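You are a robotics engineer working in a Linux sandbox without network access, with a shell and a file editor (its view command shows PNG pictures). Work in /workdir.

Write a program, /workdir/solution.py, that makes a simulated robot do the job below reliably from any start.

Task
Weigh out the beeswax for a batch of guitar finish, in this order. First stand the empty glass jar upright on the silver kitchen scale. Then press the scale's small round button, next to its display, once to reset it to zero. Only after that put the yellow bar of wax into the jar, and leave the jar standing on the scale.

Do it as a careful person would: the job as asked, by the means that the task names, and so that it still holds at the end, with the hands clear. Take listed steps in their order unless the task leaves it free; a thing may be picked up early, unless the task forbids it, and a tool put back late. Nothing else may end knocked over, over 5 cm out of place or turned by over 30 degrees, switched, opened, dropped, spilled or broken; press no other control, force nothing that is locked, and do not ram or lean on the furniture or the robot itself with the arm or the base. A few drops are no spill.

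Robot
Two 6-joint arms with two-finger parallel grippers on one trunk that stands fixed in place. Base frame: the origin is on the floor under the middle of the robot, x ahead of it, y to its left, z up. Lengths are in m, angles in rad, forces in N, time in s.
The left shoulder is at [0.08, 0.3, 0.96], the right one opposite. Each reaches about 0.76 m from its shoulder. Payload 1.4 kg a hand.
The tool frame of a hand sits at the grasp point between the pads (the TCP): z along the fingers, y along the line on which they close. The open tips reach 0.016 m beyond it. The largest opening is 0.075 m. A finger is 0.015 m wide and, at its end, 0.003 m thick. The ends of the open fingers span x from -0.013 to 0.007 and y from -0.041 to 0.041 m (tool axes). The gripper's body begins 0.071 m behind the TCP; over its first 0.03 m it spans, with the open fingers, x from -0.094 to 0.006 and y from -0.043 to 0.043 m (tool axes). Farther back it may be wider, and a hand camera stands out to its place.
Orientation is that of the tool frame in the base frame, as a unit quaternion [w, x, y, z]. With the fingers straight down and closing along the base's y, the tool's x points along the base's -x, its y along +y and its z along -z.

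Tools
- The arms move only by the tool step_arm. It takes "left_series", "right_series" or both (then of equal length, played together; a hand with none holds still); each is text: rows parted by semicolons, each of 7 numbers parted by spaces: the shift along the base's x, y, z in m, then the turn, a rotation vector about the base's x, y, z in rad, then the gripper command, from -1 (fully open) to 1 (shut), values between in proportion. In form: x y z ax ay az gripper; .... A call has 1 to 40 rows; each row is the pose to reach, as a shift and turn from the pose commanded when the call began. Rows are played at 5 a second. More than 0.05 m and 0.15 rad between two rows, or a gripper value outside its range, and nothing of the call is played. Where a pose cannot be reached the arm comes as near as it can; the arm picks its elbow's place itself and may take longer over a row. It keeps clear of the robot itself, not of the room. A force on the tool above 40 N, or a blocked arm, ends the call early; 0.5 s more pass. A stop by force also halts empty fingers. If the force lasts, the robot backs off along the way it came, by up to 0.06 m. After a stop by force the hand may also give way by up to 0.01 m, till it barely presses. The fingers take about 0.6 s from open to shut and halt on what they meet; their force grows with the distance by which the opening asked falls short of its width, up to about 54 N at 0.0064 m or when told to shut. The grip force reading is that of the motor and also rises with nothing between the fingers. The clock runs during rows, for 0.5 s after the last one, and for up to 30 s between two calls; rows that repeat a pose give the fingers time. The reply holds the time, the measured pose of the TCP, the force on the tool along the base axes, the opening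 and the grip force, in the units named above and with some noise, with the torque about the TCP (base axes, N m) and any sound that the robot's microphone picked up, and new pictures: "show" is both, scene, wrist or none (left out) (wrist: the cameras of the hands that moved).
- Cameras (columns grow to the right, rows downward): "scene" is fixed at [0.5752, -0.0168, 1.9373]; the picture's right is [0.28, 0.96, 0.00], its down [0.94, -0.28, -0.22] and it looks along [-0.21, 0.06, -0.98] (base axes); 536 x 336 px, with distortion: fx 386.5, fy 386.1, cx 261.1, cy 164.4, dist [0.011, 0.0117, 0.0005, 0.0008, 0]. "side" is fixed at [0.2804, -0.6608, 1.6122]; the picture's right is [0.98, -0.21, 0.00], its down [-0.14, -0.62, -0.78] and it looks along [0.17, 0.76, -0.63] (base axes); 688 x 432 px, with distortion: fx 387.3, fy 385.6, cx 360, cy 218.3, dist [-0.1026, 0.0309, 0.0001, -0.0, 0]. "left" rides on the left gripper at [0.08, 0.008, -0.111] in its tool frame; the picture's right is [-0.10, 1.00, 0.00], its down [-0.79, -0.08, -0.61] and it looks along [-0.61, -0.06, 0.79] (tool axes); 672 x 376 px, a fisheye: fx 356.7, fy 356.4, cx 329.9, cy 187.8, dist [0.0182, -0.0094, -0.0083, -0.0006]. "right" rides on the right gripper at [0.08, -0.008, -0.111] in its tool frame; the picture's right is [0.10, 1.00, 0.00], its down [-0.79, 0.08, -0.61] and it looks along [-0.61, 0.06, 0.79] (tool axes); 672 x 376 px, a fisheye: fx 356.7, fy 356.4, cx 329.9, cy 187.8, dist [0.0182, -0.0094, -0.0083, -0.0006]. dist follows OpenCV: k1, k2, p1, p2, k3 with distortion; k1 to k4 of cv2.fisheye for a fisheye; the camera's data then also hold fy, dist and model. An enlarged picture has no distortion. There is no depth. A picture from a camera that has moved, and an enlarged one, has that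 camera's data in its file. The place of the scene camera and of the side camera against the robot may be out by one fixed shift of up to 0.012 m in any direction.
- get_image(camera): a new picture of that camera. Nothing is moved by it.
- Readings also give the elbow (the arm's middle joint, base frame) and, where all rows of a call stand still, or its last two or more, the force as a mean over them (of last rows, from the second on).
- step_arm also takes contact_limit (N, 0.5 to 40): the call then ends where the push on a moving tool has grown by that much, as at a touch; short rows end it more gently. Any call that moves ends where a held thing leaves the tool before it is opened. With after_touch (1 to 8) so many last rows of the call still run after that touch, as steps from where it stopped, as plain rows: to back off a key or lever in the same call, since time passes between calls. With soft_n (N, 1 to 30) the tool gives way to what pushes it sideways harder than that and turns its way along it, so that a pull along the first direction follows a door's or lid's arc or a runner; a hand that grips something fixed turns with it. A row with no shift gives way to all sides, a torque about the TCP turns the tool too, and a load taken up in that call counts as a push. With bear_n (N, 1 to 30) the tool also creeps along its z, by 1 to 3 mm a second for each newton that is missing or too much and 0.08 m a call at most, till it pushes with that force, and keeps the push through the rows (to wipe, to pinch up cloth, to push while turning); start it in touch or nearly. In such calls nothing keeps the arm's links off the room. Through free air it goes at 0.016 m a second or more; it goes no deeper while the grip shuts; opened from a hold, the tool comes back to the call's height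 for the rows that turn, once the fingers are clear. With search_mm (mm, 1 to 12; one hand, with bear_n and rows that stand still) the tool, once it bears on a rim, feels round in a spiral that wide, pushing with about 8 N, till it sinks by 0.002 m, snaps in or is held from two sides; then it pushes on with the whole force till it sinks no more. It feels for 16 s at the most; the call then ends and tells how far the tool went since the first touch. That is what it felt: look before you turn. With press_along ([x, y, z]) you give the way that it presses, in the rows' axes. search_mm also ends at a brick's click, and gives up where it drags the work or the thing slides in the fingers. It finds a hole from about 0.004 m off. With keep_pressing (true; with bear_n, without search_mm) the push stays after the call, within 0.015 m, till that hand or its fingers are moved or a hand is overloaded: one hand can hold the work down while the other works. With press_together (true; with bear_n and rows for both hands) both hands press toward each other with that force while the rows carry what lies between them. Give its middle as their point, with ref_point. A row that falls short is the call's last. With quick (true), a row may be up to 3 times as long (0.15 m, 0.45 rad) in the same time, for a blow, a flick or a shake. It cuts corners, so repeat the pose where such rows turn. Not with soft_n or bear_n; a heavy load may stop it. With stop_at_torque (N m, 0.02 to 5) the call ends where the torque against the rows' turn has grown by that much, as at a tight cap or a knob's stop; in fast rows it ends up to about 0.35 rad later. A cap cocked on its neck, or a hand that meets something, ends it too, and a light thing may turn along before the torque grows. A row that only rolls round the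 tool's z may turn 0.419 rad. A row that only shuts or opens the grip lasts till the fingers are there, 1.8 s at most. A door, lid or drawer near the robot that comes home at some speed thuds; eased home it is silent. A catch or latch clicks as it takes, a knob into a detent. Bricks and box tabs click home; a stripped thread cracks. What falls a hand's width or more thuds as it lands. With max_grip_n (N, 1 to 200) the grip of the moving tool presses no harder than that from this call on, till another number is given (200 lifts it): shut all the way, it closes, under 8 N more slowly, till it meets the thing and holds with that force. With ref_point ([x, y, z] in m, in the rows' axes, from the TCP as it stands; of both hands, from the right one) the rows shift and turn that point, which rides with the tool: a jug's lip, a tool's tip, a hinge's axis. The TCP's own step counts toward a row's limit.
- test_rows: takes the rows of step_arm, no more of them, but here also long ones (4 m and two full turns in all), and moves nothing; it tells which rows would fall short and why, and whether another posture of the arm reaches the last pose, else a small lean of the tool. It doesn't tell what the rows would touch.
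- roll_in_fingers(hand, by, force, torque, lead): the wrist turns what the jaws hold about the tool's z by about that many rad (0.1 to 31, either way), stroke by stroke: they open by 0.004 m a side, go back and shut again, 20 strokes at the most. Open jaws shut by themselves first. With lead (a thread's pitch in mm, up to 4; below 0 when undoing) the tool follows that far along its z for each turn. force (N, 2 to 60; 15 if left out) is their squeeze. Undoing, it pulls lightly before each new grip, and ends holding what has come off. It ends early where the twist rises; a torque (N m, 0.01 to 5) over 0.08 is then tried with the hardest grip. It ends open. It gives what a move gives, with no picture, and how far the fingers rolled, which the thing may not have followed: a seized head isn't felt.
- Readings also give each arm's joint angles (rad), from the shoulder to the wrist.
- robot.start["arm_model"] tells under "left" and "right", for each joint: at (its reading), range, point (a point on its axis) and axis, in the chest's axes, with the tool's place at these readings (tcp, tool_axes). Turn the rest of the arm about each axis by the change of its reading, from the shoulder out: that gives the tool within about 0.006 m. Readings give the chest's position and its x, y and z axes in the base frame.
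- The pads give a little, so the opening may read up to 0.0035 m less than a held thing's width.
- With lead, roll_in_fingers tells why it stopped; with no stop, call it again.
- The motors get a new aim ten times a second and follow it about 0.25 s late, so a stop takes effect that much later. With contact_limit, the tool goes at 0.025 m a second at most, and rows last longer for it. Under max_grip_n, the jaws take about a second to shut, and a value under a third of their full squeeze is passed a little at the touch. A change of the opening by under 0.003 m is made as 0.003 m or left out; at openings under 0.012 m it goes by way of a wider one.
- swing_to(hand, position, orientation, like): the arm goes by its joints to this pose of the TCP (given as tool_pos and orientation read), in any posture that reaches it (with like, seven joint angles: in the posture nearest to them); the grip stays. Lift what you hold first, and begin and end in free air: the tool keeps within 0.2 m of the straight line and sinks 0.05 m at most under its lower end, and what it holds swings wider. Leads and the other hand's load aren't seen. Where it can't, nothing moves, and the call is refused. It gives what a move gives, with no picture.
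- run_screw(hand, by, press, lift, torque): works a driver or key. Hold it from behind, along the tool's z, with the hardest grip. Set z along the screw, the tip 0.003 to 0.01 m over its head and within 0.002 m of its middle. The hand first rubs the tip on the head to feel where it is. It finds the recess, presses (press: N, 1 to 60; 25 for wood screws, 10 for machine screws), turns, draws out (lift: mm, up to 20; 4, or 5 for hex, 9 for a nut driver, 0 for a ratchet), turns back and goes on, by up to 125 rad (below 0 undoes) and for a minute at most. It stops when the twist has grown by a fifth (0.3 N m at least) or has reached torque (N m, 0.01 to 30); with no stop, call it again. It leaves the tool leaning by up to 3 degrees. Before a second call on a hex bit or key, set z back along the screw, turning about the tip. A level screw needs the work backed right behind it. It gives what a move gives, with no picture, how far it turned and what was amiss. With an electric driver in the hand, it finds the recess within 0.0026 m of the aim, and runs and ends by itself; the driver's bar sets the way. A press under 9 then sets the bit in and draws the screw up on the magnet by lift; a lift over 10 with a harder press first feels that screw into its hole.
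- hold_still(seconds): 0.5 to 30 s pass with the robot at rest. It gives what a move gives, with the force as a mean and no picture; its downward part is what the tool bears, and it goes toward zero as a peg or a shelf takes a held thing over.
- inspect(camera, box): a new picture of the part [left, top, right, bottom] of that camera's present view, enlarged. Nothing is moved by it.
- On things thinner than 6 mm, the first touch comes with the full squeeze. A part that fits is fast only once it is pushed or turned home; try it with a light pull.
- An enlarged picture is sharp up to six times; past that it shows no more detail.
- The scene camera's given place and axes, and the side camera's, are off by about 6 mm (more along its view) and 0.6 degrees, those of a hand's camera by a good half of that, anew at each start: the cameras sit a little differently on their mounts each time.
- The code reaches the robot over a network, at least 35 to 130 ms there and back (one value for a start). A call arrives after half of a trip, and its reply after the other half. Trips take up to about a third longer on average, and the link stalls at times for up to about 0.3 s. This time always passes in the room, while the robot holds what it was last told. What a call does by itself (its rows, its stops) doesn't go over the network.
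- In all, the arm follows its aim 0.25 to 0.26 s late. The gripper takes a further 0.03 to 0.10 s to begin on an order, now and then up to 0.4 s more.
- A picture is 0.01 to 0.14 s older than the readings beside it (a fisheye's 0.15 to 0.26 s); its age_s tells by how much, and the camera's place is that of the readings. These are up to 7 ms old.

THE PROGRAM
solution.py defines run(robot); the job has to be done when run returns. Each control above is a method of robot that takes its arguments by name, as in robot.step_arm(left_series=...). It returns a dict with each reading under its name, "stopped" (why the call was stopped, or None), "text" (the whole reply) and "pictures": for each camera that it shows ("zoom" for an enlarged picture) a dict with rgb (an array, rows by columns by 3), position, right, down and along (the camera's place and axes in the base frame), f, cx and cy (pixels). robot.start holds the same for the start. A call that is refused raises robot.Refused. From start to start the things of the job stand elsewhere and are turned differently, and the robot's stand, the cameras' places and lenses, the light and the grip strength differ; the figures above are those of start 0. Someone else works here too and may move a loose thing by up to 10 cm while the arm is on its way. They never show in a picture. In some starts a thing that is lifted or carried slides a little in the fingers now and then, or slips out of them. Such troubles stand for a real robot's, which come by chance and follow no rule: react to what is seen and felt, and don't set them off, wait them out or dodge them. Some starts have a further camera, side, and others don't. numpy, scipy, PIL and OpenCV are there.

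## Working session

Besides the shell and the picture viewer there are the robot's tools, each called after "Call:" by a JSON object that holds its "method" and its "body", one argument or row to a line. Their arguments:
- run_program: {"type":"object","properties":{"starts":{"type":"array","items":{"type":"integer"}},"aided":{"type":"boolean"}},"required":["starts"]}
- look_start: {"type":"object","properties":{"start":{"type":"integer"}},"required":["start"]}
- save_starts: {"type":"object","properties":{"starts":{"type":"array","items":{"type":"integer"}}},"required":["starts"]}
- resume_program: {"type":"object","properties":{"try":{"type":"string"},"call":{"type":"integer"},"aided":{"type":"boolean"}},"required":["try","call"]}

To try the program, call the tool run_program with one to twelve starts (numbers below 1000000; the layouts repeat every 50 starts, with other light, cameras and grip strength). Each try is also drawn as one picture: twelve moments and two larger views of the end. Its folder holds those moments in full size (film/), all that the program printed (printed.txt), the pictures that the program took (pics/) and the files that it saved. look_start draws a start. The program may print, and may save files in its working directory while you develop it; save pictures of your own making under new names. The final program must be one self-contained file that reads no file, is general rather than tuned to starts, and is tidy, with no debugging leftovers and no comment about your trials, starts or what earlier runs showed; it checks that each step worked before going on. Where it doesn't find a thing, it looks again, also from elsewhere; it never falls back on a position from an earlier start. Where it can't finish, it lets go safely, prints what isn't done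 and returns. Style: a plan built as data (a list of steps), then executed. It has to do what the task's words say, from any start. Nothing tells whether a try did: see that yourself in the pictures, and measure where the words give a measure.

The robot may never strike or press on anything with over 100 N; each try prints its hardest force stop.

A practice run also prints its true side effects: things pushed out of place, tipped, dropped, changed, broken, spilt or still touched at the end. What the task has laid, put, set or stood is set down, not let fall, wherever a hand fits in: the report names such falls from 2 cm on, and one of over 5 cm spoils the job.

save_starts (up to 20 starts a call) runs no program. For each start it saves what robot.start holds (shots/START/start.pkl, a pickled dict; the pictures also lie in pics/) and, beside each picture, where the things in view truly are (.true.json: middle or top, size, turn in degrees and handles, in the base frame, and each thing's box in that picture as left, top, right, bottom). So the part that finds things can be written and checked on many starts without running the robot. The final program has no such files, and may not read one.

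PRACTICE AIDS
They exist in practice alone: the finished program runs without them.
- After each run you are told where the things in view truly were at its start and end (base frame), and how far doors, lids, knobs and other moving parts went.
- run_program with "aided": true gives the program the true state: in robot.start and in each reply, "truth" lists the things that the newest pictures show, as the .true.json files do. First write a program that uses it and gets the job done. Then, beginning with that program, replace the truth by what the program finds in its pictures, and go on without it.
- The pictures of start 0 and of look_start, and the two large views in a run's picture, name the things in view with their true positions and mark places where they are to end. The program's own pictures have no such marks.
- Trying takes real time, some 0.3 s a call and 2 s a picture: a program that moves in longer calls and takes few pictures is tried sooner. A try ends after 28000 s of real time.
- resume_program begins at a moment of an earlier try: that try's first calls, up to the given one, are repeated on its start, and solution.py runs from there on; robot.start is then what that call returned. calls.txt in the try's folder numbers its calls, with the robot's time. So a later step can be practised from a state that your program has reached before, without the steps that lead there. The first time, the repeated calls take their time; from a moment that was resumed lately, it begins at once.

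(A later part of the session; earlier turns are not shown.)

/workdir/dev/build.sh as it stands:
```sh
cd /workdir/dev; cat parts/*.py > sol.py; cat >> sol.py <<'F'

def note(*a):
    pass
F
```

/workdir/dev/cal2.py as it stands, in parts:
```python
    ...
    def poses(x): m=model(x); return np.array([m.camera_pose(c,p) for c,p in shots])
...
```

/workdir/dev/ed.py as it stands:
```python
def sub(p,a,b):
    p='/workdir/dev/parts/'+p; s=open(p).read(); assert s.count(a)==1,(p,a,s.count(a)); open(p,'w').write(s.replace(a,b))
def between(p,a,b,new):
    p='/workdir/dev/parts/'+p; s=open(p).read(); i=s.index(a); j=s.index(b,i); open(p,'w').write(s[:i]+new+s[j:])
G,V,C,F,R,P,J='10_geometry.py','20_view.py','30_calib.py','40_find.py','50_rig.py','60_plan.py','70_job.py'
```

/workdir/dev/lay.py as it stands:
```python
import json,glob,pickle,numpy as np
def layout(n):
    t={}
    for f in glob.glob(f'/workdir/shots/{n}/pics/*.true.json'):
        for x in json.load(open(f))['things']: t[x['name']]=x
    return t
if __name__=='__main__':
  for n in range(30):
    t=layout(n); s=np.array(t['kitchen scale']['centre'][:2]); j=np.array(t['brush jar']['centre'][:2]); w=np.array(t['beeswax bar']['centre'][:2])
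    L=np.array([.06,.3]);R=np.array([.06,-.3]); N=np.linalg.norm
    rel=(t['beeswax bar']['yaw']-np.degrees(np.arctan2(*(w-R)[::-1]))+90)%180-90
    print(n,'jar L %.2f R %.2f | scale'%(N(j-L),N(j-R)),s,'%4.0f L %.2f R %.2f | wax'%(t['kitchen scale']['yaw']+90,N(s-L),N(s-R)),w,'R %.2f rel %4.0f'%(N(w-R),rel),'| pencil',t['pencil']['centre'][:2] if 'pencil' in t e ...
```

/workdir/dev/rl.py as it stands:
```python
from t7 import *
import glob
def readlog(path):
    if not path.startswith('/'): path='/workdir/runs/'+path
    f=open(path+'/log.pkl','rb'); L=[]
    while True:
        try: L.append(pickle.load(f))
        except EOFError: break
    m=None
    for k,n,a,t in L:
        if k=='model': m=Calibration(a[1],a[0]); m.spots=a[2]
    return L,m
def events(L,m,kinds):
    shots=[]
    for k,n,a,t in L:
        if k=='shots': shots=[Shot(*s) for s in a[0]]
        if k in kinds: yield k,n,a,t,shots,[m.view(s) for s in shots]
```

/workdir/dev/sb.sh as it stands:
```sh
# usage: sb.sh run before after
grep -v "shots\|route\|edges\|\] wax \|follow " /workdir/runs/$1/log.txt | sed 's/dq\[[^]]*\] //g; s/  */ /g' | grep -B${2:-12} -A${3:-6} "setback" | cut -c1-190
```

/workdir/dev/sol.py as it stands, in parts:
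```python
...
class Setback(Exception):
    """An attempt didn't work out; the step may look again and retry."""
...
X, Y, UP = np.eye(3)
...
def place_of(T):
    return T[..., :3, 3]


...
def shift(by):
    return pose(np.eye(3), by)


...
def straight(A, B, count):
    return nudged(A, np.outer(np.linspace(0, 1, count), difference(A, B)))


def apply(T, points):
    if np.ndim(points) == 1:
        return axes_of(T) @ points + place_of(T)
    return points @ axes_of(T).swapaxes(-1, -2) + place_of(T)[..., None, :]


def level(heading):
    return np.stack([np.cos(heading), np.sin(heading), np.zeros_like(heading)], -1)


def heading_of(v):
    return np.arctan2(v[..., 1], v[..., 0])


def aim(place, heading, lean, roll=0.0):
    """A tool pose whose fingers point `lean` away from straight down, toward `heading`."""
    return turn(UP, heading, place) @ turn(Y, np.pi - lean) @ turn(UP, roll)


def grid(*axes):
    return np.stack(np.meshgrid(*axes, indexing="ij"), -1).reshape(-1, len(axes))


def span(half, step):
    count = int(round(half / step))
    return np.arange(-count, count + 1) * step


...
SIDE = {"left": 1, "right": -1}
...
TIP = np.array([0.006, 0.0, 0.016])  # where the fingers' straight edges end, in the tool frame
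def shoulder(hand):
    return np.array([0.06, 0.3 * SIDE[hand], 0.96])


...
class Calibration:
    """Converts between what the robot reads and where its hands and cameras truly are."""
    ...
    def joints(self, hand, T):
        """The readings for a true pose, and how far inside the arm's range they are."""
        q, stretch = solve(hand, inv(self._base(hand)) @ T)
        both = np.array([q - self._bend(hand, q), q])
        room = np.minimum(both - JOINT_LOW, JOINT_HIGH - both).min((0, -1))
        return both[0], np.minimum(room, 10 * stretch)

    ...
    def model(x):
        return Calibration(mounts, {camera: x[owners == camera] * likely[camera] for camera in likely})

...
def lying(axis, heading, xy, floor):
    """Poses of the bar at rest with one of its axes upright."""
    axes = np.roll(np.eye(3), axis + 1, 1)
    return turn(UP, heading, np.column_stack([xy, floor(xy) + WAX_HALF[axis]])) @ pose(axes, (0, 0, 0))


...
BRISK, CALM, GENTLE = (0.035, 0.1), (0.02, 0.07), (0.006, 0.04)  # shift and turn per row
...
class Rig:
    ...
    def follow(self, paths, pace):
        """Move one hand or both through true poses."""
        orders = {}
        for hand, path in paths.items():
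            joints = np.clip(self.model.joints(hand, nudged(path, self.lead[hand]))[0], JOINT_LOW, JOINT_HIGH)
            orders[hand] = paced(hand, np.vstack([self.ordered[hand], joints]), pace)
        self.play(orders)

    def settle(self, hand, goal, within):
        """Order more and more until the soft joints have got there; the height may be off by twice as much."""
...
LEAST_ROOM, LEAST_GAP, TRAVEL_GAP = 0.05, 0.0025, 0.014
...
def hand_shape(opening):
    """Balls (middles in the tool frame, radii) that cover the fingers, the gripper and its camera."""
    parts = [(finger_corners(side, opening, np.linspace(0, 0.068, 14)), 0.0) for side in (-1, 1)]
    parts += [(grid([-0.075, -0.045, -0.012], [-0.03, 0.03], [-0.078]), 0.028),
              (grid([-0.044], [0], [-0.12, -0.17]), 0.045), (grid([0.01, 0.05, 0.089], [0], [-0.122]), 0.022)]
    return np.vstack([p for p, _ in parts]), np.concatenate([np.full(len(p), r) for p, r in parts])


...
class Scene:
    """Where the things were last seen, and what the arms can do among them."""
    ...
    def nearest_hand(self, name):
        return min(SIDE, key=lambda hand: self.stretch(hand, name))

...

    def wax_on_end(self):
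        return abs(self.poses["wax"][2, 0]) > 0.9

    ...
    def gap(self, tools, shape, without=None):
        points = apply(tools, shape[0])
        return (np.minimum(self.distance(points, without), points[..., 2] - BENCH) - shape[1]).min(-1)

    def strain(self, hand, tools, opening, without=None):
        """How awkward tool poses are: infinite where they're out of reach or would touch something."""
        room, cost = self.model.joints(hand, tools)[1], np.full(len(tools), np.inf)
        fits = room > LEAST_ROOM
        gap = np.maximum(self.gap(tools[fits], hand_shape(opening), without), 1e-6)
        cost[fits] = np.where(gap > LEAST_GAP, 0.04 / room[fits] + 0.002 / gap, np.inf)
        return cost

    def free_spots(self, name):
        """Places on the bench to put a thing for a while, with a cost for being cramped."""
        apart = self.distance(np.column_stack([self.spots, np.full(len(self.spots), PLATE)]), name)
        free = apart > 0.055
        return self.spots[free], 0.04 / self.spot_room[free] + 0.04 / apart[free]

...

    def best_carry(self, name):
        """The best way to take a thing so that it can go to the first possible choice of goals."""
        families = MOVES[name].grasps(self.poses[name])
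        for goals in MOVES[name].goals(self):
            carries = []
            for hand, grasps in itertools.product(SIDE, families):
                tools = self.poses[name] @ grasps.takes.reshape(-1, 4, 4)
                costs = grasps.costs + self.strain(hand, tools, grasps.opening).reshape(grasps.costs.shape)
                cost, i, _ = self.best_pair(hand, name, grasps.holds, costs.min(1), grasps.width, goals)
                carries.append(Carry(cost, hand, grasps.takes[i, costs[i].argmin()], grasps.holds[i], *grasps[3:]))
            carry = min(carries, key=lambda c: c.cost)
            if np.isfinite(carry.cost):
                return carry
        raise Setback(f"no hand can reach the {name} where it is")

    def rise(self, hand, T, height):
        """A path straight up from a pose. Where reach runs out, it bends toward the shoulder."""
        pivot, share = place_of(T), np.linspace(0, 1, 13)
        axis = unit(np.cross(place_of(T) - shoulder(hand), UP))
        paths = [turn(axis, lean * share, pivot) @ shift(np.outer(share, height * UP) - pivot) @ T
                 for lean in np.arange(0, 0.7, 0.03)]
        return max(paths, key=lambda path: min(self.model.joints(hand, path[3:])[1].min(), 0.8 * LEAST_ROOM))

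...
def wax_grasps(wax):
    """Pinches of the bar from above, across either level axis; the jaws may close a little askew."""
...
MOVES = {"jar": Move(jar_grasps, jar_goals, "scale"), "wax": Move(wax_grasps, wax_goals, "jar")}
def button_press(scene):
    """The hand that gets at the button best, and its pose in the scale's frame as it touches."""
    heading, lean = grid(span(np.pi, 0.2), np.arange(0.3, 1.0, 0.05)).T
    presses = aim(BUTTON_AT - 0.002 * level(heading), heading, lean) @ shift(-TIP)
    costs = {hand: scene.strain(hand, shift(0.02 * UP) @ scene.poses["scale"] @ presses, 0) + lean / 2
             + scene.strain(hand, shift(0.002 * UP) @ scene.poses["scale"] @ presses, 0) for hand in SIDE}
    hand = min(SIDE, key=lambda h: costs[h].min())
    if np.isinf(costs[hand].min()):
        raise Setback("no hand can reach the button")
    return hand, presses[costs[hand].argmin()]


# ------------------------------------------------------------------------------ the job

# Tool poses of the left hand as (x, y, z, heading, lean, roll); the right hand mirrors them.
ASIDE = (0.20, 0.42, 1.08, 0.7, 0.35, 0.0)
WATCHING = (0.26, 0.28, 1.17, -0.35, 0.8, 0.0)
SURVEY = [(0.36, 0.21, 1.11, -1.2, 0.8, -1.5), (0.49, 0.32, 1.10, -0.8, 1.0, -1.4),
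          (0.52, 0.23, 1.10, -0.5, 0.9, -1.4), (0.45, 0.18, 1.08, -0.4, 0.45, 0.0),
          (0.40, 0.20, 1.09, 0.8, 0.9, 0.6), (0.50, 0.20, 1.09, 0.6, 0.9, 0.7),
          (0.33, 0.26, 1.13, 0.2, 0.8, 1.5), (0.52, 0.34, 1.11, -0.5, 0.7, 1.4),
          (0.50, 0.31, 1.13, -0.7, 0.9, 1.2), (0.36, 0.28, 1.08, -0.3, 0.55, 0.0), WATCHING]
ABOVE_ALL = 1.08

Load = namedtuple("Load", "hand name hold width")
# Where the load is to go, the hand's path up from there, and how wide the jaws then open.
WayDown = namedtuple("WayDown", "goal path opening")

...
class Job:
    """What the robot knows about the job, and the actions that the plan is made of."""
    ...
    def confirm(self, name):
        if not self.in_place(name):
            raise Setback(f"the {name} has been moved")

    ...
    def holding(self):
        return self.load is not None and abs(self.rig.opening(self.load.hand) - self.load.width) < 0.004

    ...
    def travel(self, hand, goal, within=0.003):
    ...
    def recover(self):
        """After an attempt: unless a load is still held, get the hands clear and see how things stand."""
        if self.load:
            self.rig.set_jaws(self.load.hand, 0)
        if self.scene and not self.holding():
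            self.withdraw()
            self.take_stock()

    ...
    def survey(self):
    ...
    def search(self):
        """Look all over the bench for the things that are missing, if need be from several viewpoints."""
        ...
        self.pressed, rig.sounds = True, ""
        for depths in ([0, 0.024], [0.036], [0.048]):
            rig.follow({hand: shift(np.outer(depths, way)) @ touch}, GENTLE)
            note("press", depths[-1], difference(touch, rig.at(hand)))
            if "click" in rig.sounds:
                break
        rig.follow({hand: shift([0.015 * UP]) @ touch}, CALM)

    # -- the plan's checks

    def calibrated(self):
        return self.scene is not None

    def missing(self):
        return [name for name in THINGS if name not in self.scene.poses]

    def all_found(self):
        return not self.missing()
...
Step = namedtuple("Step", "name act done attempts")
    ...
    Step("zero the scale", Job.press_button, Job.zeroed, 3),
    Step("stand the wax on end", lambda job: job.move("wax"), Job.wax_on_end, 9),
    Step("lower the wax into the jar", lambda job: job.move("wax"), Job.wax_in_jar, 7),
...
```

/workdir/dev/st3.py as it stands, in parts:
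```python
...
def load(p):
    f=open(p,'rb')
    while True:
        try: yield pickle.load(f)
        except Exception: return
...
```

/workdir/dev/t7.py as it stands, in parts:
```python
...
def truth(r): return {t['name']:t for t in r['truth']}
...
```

Call:
{"method": "run_program", "body": {
  "starts": [35,85,135],
  "aided": true
}}

```text
start 35: the program ran to its end; ended at 192 s after 399 calls; force stops 0; side effects: none; picture: runs/026_start35/film.png
truly, at the start (base frame, m): brush jar middle [0.612, 0.163, 0.955], turned -150.0 degrees; kitchen scale middle [0.71, -0.076, 0.909], turned -106.0 degrees; kitchen scale tare button middle [0.612, -0.105, 0.919], slid to -0.0 (shut 0.0, open 0.002); beeswax bar middle [0.726, -0.243, 0.912], turned 118.0 degrees; try square middle [0.862, 0.433, 0.908], turned -88.0 degrees
truly, at the end (base frame, m): brush jar middle [0.683, -0.086, 0.973], turned -136.0 degrees; kitchen scale middle [0.71, -0.076, 0.909], turned -106.0 degrees; kitchen scale tare button middle [0.612, -0.105, 0.919], slid to -0.0 (shut 0.0, open 0.002); beeswax bar middle [0.726, -0.243, 0.912], turned 118.0 degrees
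truly, parts that move: kitchen scale tare button slides from 0 (shut) to 2 (open) mm: -0 at the start, -0 to 2 on the way, -0 at the end
Setback (stand the wax on end): no hand can reach the wax where it is
Setback (stand the wax on end): no hand can reach the wax where it is
Setback (stand the wax on end): no hand can reach the wax where it is
Setback (stand the wax on end): no hand can reach the wax where it is
Setback (stand the wax on end): no hand can reach the wax where it is
Setback (stand the wax on end): no hand can reach the wax where it is
Setback (stand the wax on end): no hand can reach the wax where it is
Setback (stand the wax on end): no hand can reach the wax where it is
Setback (stand the wax on end): no hand can reach the wax where it is
Not done: stand the wax on end; lower the wax into the jar

start 85: the program ran to its end; ended at 236 s after 464 calls; force stops 0; side effects: none; picture: runs/026_start85/film.png
truly, at the start (base frame, m): brush jar middle [0.612, 0.163, 0.955], turned -150.0 degrees; kitchen scale middle [0.71, -0.076, 0.909], turned -106.0 degrees; kitchen scale tare button middle [0.612, -0.105, 0.919], slid to -0.0 (shut 0.0, open 0.002); beeswax bar middle [0.726, -0.243, 0.912], turned 118.0 degrees; try square middle [0.862, 0.433, 0.908], turned -88.0 degrees
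truly, at the end (base frame, m): brush jar middle [0.684, -0.094, 0.973], turned 164.0 degrees; kitchen scale middle [0.71, -0.076, 0.909], turned -106.0 degrees; kitchen scale tare button middle [0.612, -0.105, 0.919], slid to -0.0 (shut 0.0, open 0.002); beeswax bar middle [0.726, -0.243, 0.912], turned 118.0 degrees
truly, parts that move: kitchen scale tare button slides from 0 (shut) to 2 (open) mm: -0 at the start, -0 to 2 on the way, -0 at the end
Setback (stand the wax on end): no hand can reach the wax where it is
Setback (stand the wax on end): no hand can reach the wax where it is
Setback (stand the wax on end): no hand can reach the wax where it is
Setback (stand the wax on end): no hand can reach the wax where it is
Setback (stand the wax on end): no hand can reach the wax where it is
Setback (stand the wax on end): no hand can reach the wax where it is
Setback (stand the wax on end): no hand can reach the wax where it is
Setback (stand the wax on end): no hand can reach the wax where it is
Setback (stand the wax on end): no hand can reach the wax where it is
Not done: stand the wax on end; lower the wax into the jar

start 135: the program ran to its end; ended at 255 s after 461 calls; force stops 0; side effects: none; picture: runs/026_start135/film.png
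truly, at the start (base frame, m): brush jar middle [0.612, 0.163, 0.955], turned -150.0 degrees; kitchen scale middle [0.71, -0.076, 0.909], turned -106.0 degrees; kitchen scale tare button middle [0.612, -0.105, 0.919], slid to -0.0 (shut 0.0, open 0.002); beeswax bar middle [0.726, -0.243, 0.912], turned 118.0 degrees; try square middle [0.862, 0.433, 0.908], turned -88.0 degrees
truly, at the end (base frame, m): brush jar middle [0.683, -0.089, 0.973], turned 179.0 degrees; kitchen scale middle [0.71, -0.076, 0.909], turned -106.0 degrees; kitchen scale tare button middle [0.612, -0.105, 0.919], slid to -0.0 (shut 0.0, open 0.002); beeswax bar middle [0.726, -0.243, 0.912], turned 118.0 degrees
truly, parts that move: kitchen scale tare button slides from 0 (shut) to 2 (open) mm: -0 at the start, -0 to 1.5 on the way, -0 at the end
Setback (stand the wax on end): no hand can reach the wax where it is
Setback (stand the wax on end): no hand can reach the wax where it is
Setback (stand the wax on end): no hand can reach the wax where it is
Setback (stand the wax on end): no hand can reach the wax where it is
Setback (stand the wax on end): no hand can reach the wax where it is
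Setback (stand the wax on end): no hand can reach the wax where it is
Setback (stand the wax on end): no hand can reach the wax where it is
Setback (stand the wax on end): no hand can reach the wax where it is
Setback (stand the wax on end): no hand can reach the wax where it is
Not done: stand the wax on end; lower the wax into the jar
```

```bash
cd /workdir/dev; python r13.py 026; cat > q1.py <<'E'
from rl import *
import sol
def scene_of(run):
    L,m=readlog(run); sc=Scene(m,m.spots)
    for k,n,a,t in L:
        if k=='spot' and a[4]: sc.poses[a[0]]=a[3]
    return sc
if __name__=='__main__':
  S={}
  for run in ('026_start35','026_start85','026_start135'):
    sc=scene_of(run); S[run]=(dict(sc.model.errors),sc.model.mounts,sc.model.spots,sc.poses); print(run,len(sc.spots),len(sc.free_spots('wax')[0]))
    for g in wax_grasps(sc.poses['wax']):
        tools=sc.poses['wax']@g.takes.reshape(-1,4,4)
        room=sc.model.joints('right',tools)[1]; gap=sc.gap(tools,hand_shape(g.opening)); gap2=sc.gap(tools,hand_shape(g.opening),'wax')
        ok=room>LEAST_ROOM
        print(g.width,ok.sum(),'max gap',gap[ok].max(initial=-1),gap2[ok].max(initial=-1),'max room with gap',room[gap>LEAST_GAP].max(initial=-1))
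  pickle.dump(S,open('/tmp/far.pkl','wb'))
E
python q1.py; python lay.py
```

```text
026_start135   r lean 0.80 rel    -0 reach 0.58 |   0.5  0.5 -13.6 b1.5*
026_start35    r lean 0.80 rel     0 reach 0.58 |  -0.1 -0.5 -17.4 b2.0*
026_start85    r lean 0.79 rel     1 reach 0.58 |   2.0  0.5 -14.0 b2.0*
026_start35 92 66
0.07 25 max gap -0.002251640682654023 -0.002251640682654023 max room with gap -0.008711046700976555
0.045 0 max gap -1.0 -1.0 max room with gap -0.5487298599798407
026_start85 85 59
0.07 25 max gap -0.0022514694787726178 -0.0022514694787726178 max room with gap -0.015509213371786013
0.045 0 max gap -1.0 -1.0 max room with gap -0.5942624630748827
026_start135 110 84
0.07 25 max gap -0.0022565861334078244 -0.0022565861334078244 max room with gap -0.007935159850980256
0.045 0 max gap -1.0 -1.0 max room with gap -0.5608765446403552
0 jar L 0.43 R 0.74 | scale [ 0.544 -0.006]  -15 L 0.57 R 0.57 | wax [ 0.48  -0.313] R 0.42 rel   90 | pencil [0.68, 0.207]
1 jar L 0.47 R 0.74 | scale [ 0.543 -0.14 ]  -23 L 0.65 R 0.51 | wax [ 0.487 -0.304] R 0.43 rel   -3 | pencil [0.63, 0.157]
2 jar L 0.34 R 0.59 | scale [ 0.475 -0.049]   -5 L 0.54 R 0.49 | wax [ 0.37 -0.27] R 0.31 rel   -9 | pencil [0.63, 0.207]
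3 jar L 0.53 R 0.70 | scale [ 0.62 -0.05]    0 L 0.66 R 0.61 | wax [ 0.634 -0.214] R 0.58 rel   57 | pencil [0.73, 0.157]
4 jar L 0.48 R 0.68 | scale [ 0.596 -0.085]   11 L 0.66 R 0.58 | wax [ 0.444 -0.294] R 0.38 rel  -60 | pencil [0.68, 0.157]
5 jar L 0.32 R 0.62 | scale [ 0.441 -0.061]   33 L 0.52 R 0.45 | wax [ 0.497 -0.352] R 0.44 rel   52 | pencil [0.63, 0.157]
6 jar L 0.59 R 0.79 | scale [ 0.6   -0.067]  -13 L 0.65 R 0.59 | wax [ 0.539 -0.307] R 0.48 rel   50 | pencil [0.73, 0.157]
7 jar L 0.50 R 0.82 | scale [0.458 0.047]   41 L 0.47 R 0.53 | wax [ 0.641 -0.147] R 0.60 rel  -31 | pencil [0.68, 0.257]
8 jar L 0.38 R 0.61 | scale [ 0.609 -0.08 ]   -6 L 0.67 R 0.59 | wax [ 0.559 -0.372] R 0.50 rel  -31 | pencil [0.68, 0.157]
9 jar L 0.47 R 0.64 | scale [ 0.611 -0.179]    2 L 0.73 R 0.56 | wax [ 0.562 -0.319] R 0.50 rel    8 | pencil None
10 jar L 0.43 R 0.66 | scale [ 0.57 -0.1 ]    0 L 0.65 R 0.55 | wax [ 0.525 -0.248] R 0.47 rel   64 | pencil [0.68, 0.107]
11 jar L 0.48 R 0.62 | scale [ 0.53  -0.141]  -20 L 0.64 R 0.50 | wax [ 0.544 -0.37 ] R 0.49 rel    8 | pencil [0.73, 0.157]
12 jar L 0.33 R 0.59 | scale [0.498 0.004]   -5 L 0.53 R 0.53 | wax [ 0.386 -0.196] R 0.34 rel  -56 | pencil [0.63, 0.207]
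13 jar L 0.58 R 0.82 | scale [0.568 0.017]   -4 L 0.58 R 0.60 | wax [ 0.624 -0.345] R 0.57 rel   47 | pencil [0.73, 0.157]
14 jar L 0.51 R 0.68 | scale [ 0.668 -0.021]    2 L 0.69 R 0.67 | wax [ 0.445 -0.208] R 0.40 rel   12 | pencil [0.73, 0.257]
15 jar L 0.58 R 0.80 | scale [0.575 0.028]  -23 L 0.58 R 0.61 | wax [ 0.713 -0.2  ] R 0.66 rel   46 | pencil [0.78, 0.207]
16 jar L 0.50 R 0.70 | scale [ 0.497 -0.006]   18 L 0.53 R 0.53 | wax [ 0.534 -0.256] R 0.48 rel   45 | pencil [0.73, 0.207]
17 jar L 0.53 R 0.73 | scale [ 0.515 -0.007]   12 L 0.55 R 0.54 | wax [ 0.451 -0.187] R 0.41 rel  -40 | pencil [0.68, 0.207]
18 jar L 0.43 R 0.71 | scale [0.545 0.01 ]    2 L 0.57 R 0.58 | wax [ 0.475 -0.199] R 0.43 rel    9 | pencil [0.73, 0.257]
19 jar L 0.51 R 0.66 | scale [ 0.504 -0.059]   15 L 0.57 R 0.51 | wax [ 0.532 -0.331] R 0.47 rel  -88 | pencil [0.68, 0.207]
20 jar L 0.57 R 0.74 | scale [ 0.602 -0.02 ]   18 L 0.63 R 0.61 | wax [ 0.456 -0.274] R 0.40 rel  -79 | pencil [0.73, 0.207]
21 jar L 0.48 R 0.77 | scale [ 0.636 -0.038]    8 L 0.67 R 0.63 | wax [ 0.567 -0.206] R 0.52 rel   15 | pencil [0.73, 0.207]
22 jar L 0.52 R 0.83 | scale [0.552 0.073]   -2 L 0.54 R 0.62 | wax [ 0.481 -0.196] R 0.43 rel  -69 | pencil [0.73, 0.257]
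23 jar L 0.53 R 0.63 | scale [ 0.62 -0.05]    0 L 0.66 R 0.61 | wax [ 0.633 -0.234] R 0.58 rel   38 | pencil [0.73, 0.157]
24 jar L 0.53 R 0.74 | scale [ 0.515 -0.018]   21 L 0.56 R 0.54 | wax [ 0.565 -0.201] R 0.51 rel   71 | pencil [0.68, 0.207]
25 jar L 0.62 R 0.81 | scale [ 0.593 -0.047]    2 L 0.64 R 0.59 | wax [ 0.5   -0.231] R 0.45 rel  -48 | pencil [0.78, 0.107]
26 jar L 0.54 R 0.77 | scale [ 0.562 -0.008]   -7 L 0.59 R 0.58 | wax [ 0.401 -0.207] R 0.35 rel    6 | pencil [0.68, 0.207]
27 jar L 0.44 R 0.69 | scale [0.577 0.04 ]    7 L 0.58 R 0.62 | wax [ 0.47  -0.172] R 0.43 rel   72 | pencil [0.68, 0.257]
28 jar L 0.44 R 0.72 | scale [ 0.608 -0.044]    7 L 0.65 R 0.60 | wax [ 0.648 -0.286] R 0.59 rel   90 | pencil [0.73, 0.207]
29 jar L 0.54 R 0.86 | scale [0.515 0.05 ]   17 L 0.52 R 0.57 | wax [ 0.625 -0.263] R 0.57 rel  -46 | pencil [0.73, 0.257]
```

```bash
cd /workdir/dev; grep -l "w 0.07" ../runs/0[12]*/log.txt; cat > q2.py <<'E'
import pickle,sys,time,numpy as np
from sol import *
from multiprocessing import Pool
S=pickle.load(open('/tmp/far.pkl','rb')); err,mounts,spots,poses=S['026_start35']
sc=Scene(Calibration(mounts,err),spots); sc.poses=dict(poses)
def f(a):
    R,rel=a
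    sc.poses['wax']=lying(2,np.radians([rel]),np.array([[0.06+R,-0.3]]),sc.floor)[0]
    try: c=sc.best_carry('wax'); return f"{int(c.width*1000)}:{c.cost:4.1f}"
    except Setback: return "   -   "
if __name__=='__main__':
    rels=range(-90,90,10); print('     ',' '.join(f"{r:7d}" for r in rels))
    with Pool(4) as p:
        for R in np.arange(0.58,0.74,0.02): print(f"{R:.2f} ",' '.join(p.map(f,[(R,r) for r in rels])))
E
nproc; time OMP_NUM_THREADS=1 python q2.py
```

```text
../runs/012_start28/log.txt
../runs/014_start78/log.txt
../runs/015_start78/log.txt
../runs/020_start28/log.txt
../runs/021_start128/log.txt
2
          -90     -80     -70     -60     -50     -40     -30     -20     -10       0      10      20      30      40      50      60      70      80
0.58  70: 9.5 45:10.9 45: 6.7 45: 4.3 45: 3.4 45: 3.3 45: 3.3 45: 3.3 45: 3.3 45: 3.3 45: 3.3 45: 3.3 45: 3.3 45: 3.3 45: 3.4 45: 4.3 45: 6.9 45:11.0
0.60  70: 9.6 70: 9.6 45:10.6 45: 6.5 45: 4.2 45: 3.4 45: 3.3 45: 3.3 45: 3.3 45: 3.3 45: 3.3 45: 3.3 45: 3.3 45: 3.4 45: 4.2 45: 6.6 45:10.7 70: 9.6
0.62  70: 9.6 70: 9.6 70: 9.6 45:10.6 45: 4.9 45: 3.8 45: 3.4 45: 3.3 45: 3.3 45: 3.3 45: 3.3 45: 3.3 45: 3.4 45: 4.0 45: 5.1 45:10.6 70: 9.6 70: 9.6
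0.64  70: 9.6 70: 9.6 70: 9.7 70:10.0 45: 7.4 45: 4.8 45: 3.9 45: 3.4 45: 3.4 45: 3.4 45: 3.4 45: 3.4 45: 3.9 45: 4.8 45: 8.3 70:10.0 70: 9.7 70: 9.6
0.66  70: 9.8 70: 9.9 70:10.3    -    45:12.4 45: 8.2 45: 4.9 45: 4.0 45: 3.7 45: 3.6 45: 3.8 45: 4.1 45: 5.0 45: 8.2    -       -    70:10.3 70: 9.9
0.68     -       -       -       -       -       -    45: 8.5 45: 6.0 45: 5.1 45: 5.1 45: 5.2 45: 6.0 45: 8.6    -       -       -       -       -   
0.70     -       -       -       -       -       -       -       -       -       -       -       -       -       -       -       -       -       -   
0.72     -       -       -       -       -       -       -       -       -       -       -       -       -       -       -       -       -       -   
0.74     -       -       -       -       -       -       -       -       -       -       -       -       -       -       -       -       -       -   
real	0m15.860s
user	0m27.362s
sys	0m1.572s
```

```bash
cd /workdir/dev; cp -r parts parts_025; cat > /tmp/e.py <<'E'
import sys; sys.path.insert(0,'/workdir/dev')
from ed import *
sub(P,'''    def best_carry(self, name):''','''    def graspable(self, name):
        T = self.poses[name]
        return any(np.isfinite(self.strain(hand, T @ grasps.takes.reshape(-1, 4, 4), grasps.opening)).any()
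                   for hand, grasps in itertools.product(SIDE, MOVES[name].grasps(T)))

    def best_carry(self, name):''')
sub(P,'''    return hand, presses[costs[hand].argmin()]
''','''    return hand, presses[costs[hand].argmin()]


def wax_pull(scene):
    """The hand that can draw the bar nearer with its shut fingers, and its path.

    It starts behind the bar, or as far on it as it gets. It lies on its side, to keep its camera off the bench.
    """
    hand, wax = scene.nearest_hand("wax"), place_of(scene.poses["wax"])
    heading, lean, roll, beyond = grid(heading_of(wax - shoulder(hand)) + span(0.3, 0.1), np.arange(0.8, 1.4, 0.03),
                                       [-np.pi / 2, np.pi / 2], np.arange(-0.01, 0.051, 0.005)).T
    starts = aim(wax + beyond[:, None] * level(heading), heading, lean, roll) @ shift(-TIP * UP)
    paths = np.array([shift(-way * level(heading)) @ starts for way in np.linspace(0, 0.1, 5)])
    costs = np.max([scene.strain(hand, tools, 0, "wax") for tools in paths], 0) + lean - 40 * beyond
    if np.isinf(costs.min()):
        raise Setback("no hand can reach the wax where it is")
    return hand, paths[:, costs.argmin()]
''')
sub(J,'''    # -- the plan's checks
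''','''    def draw_wax_near(self):
        hand, pull = wax_pull(self.scene)
        self.rig.jaws[hand] = 0
        self.travel(hand, self.scene.rise(hand, pull[0], 0.06)[-1])
        self.confirm("wax")
        self.rig.follow({hand: shift(-0.012 * UP) @ pull}, GENTLE)

    # -- the plan's checks
''')
sub(J,'''    def wax_on_end(self):
''','''    def wax_in_reach(self):
        return self.filled or self.holding() or self.scene.graspable("wax")

    def wax_on_end(self):
''')
sub(J,'''    Step("stand the wax on end"''','''    Step("get the wax within reach", Job.draw_wax_near, Job.wax_in_reach, 5),
    Step("stand the wax on end"''')
E
python /tmp/e.py; sh build.sh; cat > q3.py <<'E'
from q2 import *
def show():
    try:
        h,p=wax_pull(sc); T=p[0]; w=place_of(sc.poses['wax'])
        print(h,'graspable',sc.graspable('wax'),'lean %.2f head %.2f beyond %.0f'%(np.arccos(-T[2,2]),heading_of(T[:3,2]),1000*(apply(T,TIP*UP)-w)@level(heading_of(T[:3,2]))),'cam side',T[1,0].round(1),'room',sc.model.joints(h,shift(-0.012*UP)@p)[1].round(2),'gap',sc.gap(shift(-0.012*UP)@p,(hand_shape(0)[0][-11:],hand_shape(0)[1][-11:]),'wax').round(3))
    except Setback as e: print(e)
t=time.time(); show(); print(time.time()-t)
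for R in np.arange(0.66,0.82,0.02):
    sc.poses['wax']=lying(2,np.radians([60]),np.array([[0.06+R,-0.3]]),sc.floor)[0]; print(round(R,2),end=' '); show()
E
python q3.py
cat > exp_pull.py <<'E'
import sol,numpy as np
from sol import *
def main(robot):
    job=Job(robot); job.survey(); job.search(); rig,scene=job.rig,job.scene; hand='right'
    def state():
        t=robot.truth['beeswax bar']; return f"R {norm((np.array(t['centre'])-shoulder(hand))[:2]):.3f} y {t['centre'][1]} yaw {t['yaw']} graspable {scene.graspable('wax')}"
    for R in (0.69,0.72,0.745,0.77):
        try:
            w=place_of(scene.poses['wax']); goal=shoulder(hand)*[1,1,0]+[R,-0.02,w[2]]; h=heading_of(goal-w)
            a=aim(w-0.055*level(h),h,1.15,np.pi/2)@shift(-TIP*UP); b=aim(goal-0.027*level(h),h,1.2,np.pi/2)@shift(-TIP*UP)
            rig.jaws[hand]=0; job.travel(hand,shift(0.05*UP)@a); rig.follow({hand:a[None]},GENTLE)
            for T in straight(a,b,5): rig.follow({hand:T[None]},GENTLE); rig.settle(hand,T,0.003)
            job.recover(); print('pushed',state())
            for k in range(3):
                job.draw_wax_near(); F=rig.reply['right_wrist_force']; job.recover(); print('   pulled',state(),F)
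                if scene.graspable('wax'): break
        except Setback as e: print(e); job.recover()
E
cat > ../solution.py <<'E'
import sys; sys.path.insert(0,'/workdir/dev')
import devlog, exp_pull
def run(robot): devlog.run(robot, exp_pull.main)
E
```

```text
right graspable False lean 1.01 head 0.39 beyond 50 cam side -0.9 room [0.23 0.32 0.31 0.31 0.3 ] gap [-0.003 -0.003 -0.003 -0.003 -0.003]
0.7563490867614746
0.66 right graspable False lean 0.98 head 0.30 beyond 50 cam side -1.0 room [0.25 0.32 0.31 0.3  0.29] gap [-0. -0. -0. -0. -0.]
0.68 right graspable False lean 1.04 head 0.30 beyond 50 cam side -1.0 room [0.15 0.33 0.32 0.31 0.3 ] gap [-0.006 -0.006 -0.006 -0.006 -0.006]
0.7 right graspable False lean 1.04 head -0.30 beyond 35 cam side 1.0 room [0.1  0.33 0.32 0.31 0.3 ] gap [-0.006 -0.006 -0.006 -0.006 -0.006]
0.72 right graspable False lean 1.04 head -0.30 beyond 10 cam side 1.0 room [0.14 0.32 0.31 0.3  0.29] gap [-0.006 -0.006 -0.006 -0.006 -0.006]
0.74 right graspable False lean 1.04 head 0.20 beyond -10 cam side -1.0 room [0.13 0.37 0.38 0.37 0.37] gap [-0.006 -0.006 -0.006 -0.006 -0.006]
0.76 no hand can reach the wax where it is
0.78 no hand can reach the wax where it is
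0.8 no hand can reach the wax where it is
```

```bash
cd /workdir/dev; sed -i 's/for R in (0.69,0.72,0.745,0.77)/for R in (0.68,0.70,0.72,0.735)/; s/h,1.15,np/h,1.04,np/; s/h,1.2,np/h,1.04,np/' exp_pull.py
```

```text
(no output)
```

Call:
{"method": "run_program", "body": {
  "starts": [28,13,29],
  "aided": true
}}

```text
start 28: the program ran to its end; ended at 326 s after 304 calls; force stops 0; side effects: none; picture: runs/027_start28/film.png
truly, at the start (base frame, m): brush jar middle [0.5, 0.265, 0.955], turned -17.0 degrees; kitchen scale middle [0.608, -0.044, 0.909], turned -83.0 degrees; kitchen scale tare button middle [0.53, -0.11, 0.919], slid to -0.0 (shut 0.0, open 0.002); beeswax bar middle [0.648, -0.286, 0.912], turned -89.0 degrees; pencil middle [0.73, 0.207, 0.904], turned -82.0 degrees; try square middle [0.762, 0.483, 0.908], turned -88.0 degrees
truly, at the end (base frame, m): brush jar middle [0.5, 0.265, 0.955], turned -17.0 degrees; kitchen scale middle [0.608, -0.044, 0.909], turned -83.0 degrees; kitchen scale tare button middle [0.53, -0.11, 0.919], slid to -0.0 (shut 0.0, open 0.002); beeswax bar middle [0.712, -0.295, 0.912], turned -104.0 degrees
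truly, parts that move: kitchen scale tare button slides from 0 (shut) to 2 (open) mm: -0 at the start, -0 to -0 on the way, -0 at the end
pushed R 0.678 y -0.31 yaw -109.0 graspable True
   pulled R 0.596 y -0.286 yaw -110.0 graspable True [5.0, -0.8, 2.0]
pushed R 0.695 y -0.318 yaw -108.0 graspable True
   pulled R 0.615 y -0.292 yaw -109.0 graspable True [6.6, -1.0, 1.8]
pushed R 0.717 y -0.324 yaw -89.0 graspable False
   pulled R 0.642 y -0.299 yaw -90.0 graspable True [6.3, -1.6, 1.2]
pushed R 0.730 y -0.319 yaw -103.0 graspable False
   pulled R 0.652 y -0.295 yaw -104.0 graspable True [7.3, -0.2, 1.1]

start 13: the program ran to its end; ended at 322 s after 319 calls; force stops 0; side effects: none; picture: runs/027_start13/film.png
truly, at the start (base frame, m): brush jar middle [0.644, 0.277, 0.955], turned -171.0 degrees; kitchen scale middle [0.568, 0.017, 0.909], turned -94.0 degrees; kitchen scale tare button middle [0.478, -0.032, 0.919], slid to -0.0 (shut 0.0, open 0.002); beeswax bar middle [0.624, -0.345, 0.912], turned -138.0 degrees; try square middle [0.762, 0.433, 0.908], turned -88.0 degrees; pencil middle [0.73, 0.157, 0.904], turned -82.0 degrees; eraser middle [0.75, 0.3, 0.906], turned -70.0 degrees
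truly, at the end (base frame, m): brush jar middle [0.644, 0.277, 0.955], turned -171.0 degrees; kitchen scale middle [0.568, 0.017, 0.909], turned -94.0 degrees; kitchen scale tare button middle [0.478, -0.032, 0.919], slid to -0.0 (shut 0.0, open 0.002); beeswax bar middle [0.771, -0.337, 0.912], turned -99.0 degrees
truly, parts that move: kitchen scale tare button slides from 0 (shut) to 2 (open) mm: -0 at the start, -0 to -0 on the way, -0 at the end; bevel locking knob turns from 0 (shut) to 120 (open) degrees: 0 at the start, 0 to 0 on the way, 0 at the end
pushed R 0.666 y -0.288 yaw -136.0 graspable False
the wax doesn't show
pushed R 0.698 y -0.315 yaw -132.0 graspable False
the wax doesn't show
pushed R 0.712 y -0.337 yaw -99.0 graspable False
the wax doesn't show
the right hand didn't arrive

start 29: the program ran to its end; ended at 348 s after 310 calls; force stops 0; side effects: none; picture: runs/027_start29/film.png
truly, at the start (base frame, m): brush jar middle [0.593, 0.376, 0.955], turned 175.0 degrees; kitchen scale middle [0.515, 0.05, 0.909], turned -73.0 degrees; kitchen scale tare button middle [0.449, -0.028, 0.919], slid to -0.0 (shut 0.0, open 0.002); beeswax bar middle [0.625, -0.263, 0.912], turned 138.0 degrees; pencil middle [0.73, 0.257, 0.904], turned -82.0 degrees
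truly, at the end (base frame, m): brush jar middle [0.593, 0.376, 0.955], turned 175.0 degrees; kitchen scale middle [0.515, 0.05, 0.909], turned -73.0 degrees; kitchen scale tare button middle [0.449, -0.028, 0.919], slid to -0.0 (shut 0.0, open 0.002); beeswax bar middle [0.635, -0.311, 0.912], turned -179.0 degrees
truly, parts that move: kitchen scale tare button slides from 0 (shut) to 2 (open) mm: -0 at the start, -0 to -0 on the way, -0 at the end
pushed R 0.684 y -0.337 yaw 144.0 graspable True
   pulled R 0.600 y -0.304 yaw 144.0 graspable True [7.0, -1.6, 1.7]
pushed R 0.692 y -0.358 yaw 134.0 graspable False
   pulled R 0.609 y -0.323 yaw 134.0 graspable True [6.7, -1.4, 0.7]
pushed R 0.667 y -0.278 yaw 149.0 graspable True
   pulled R 0.581 y -0.31 yaw 149.0 graspable True [5.5, 2.2, 2.3]
pushed R 0.662 y -0.344 yaw -179.0 graspable True
   pulled R 0.575 y -0.311 yaw -179.0 graspable True [6.3, -1.1, 2.2]
```

```bash
cd /workdir/dev; sh sb.sh 027_start13 12 1 | tail -60; python - <<'E'
from rl import *
L,m=readlog('027_start13'); ims=[]
for k,n,a,t,shots,views in events(L,m,('spot',)):
    if a[0]=='wax' and not a[4] and a[2]<0.02:
        print(n,[s.camera for s in shots]); ims+=[cv2.resize(np.ascontiguousarray(s.picture['rgb'][...,::-1]),(300,300)) for s in shots]
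while len(ims)%3: ims.append(ims[0]*0)
cv2.imwrite('/tmp/t.png',np.vstack([np.hstack(ims[i:i+3]) for i in range(0,len(ims),3)]))
E
```

```text
121 ['scene', 'right', 'left', 'side']
211 ['scene', 'right', 'left', 'side']
270 ['scene', 'right', 'left', 'side']
```

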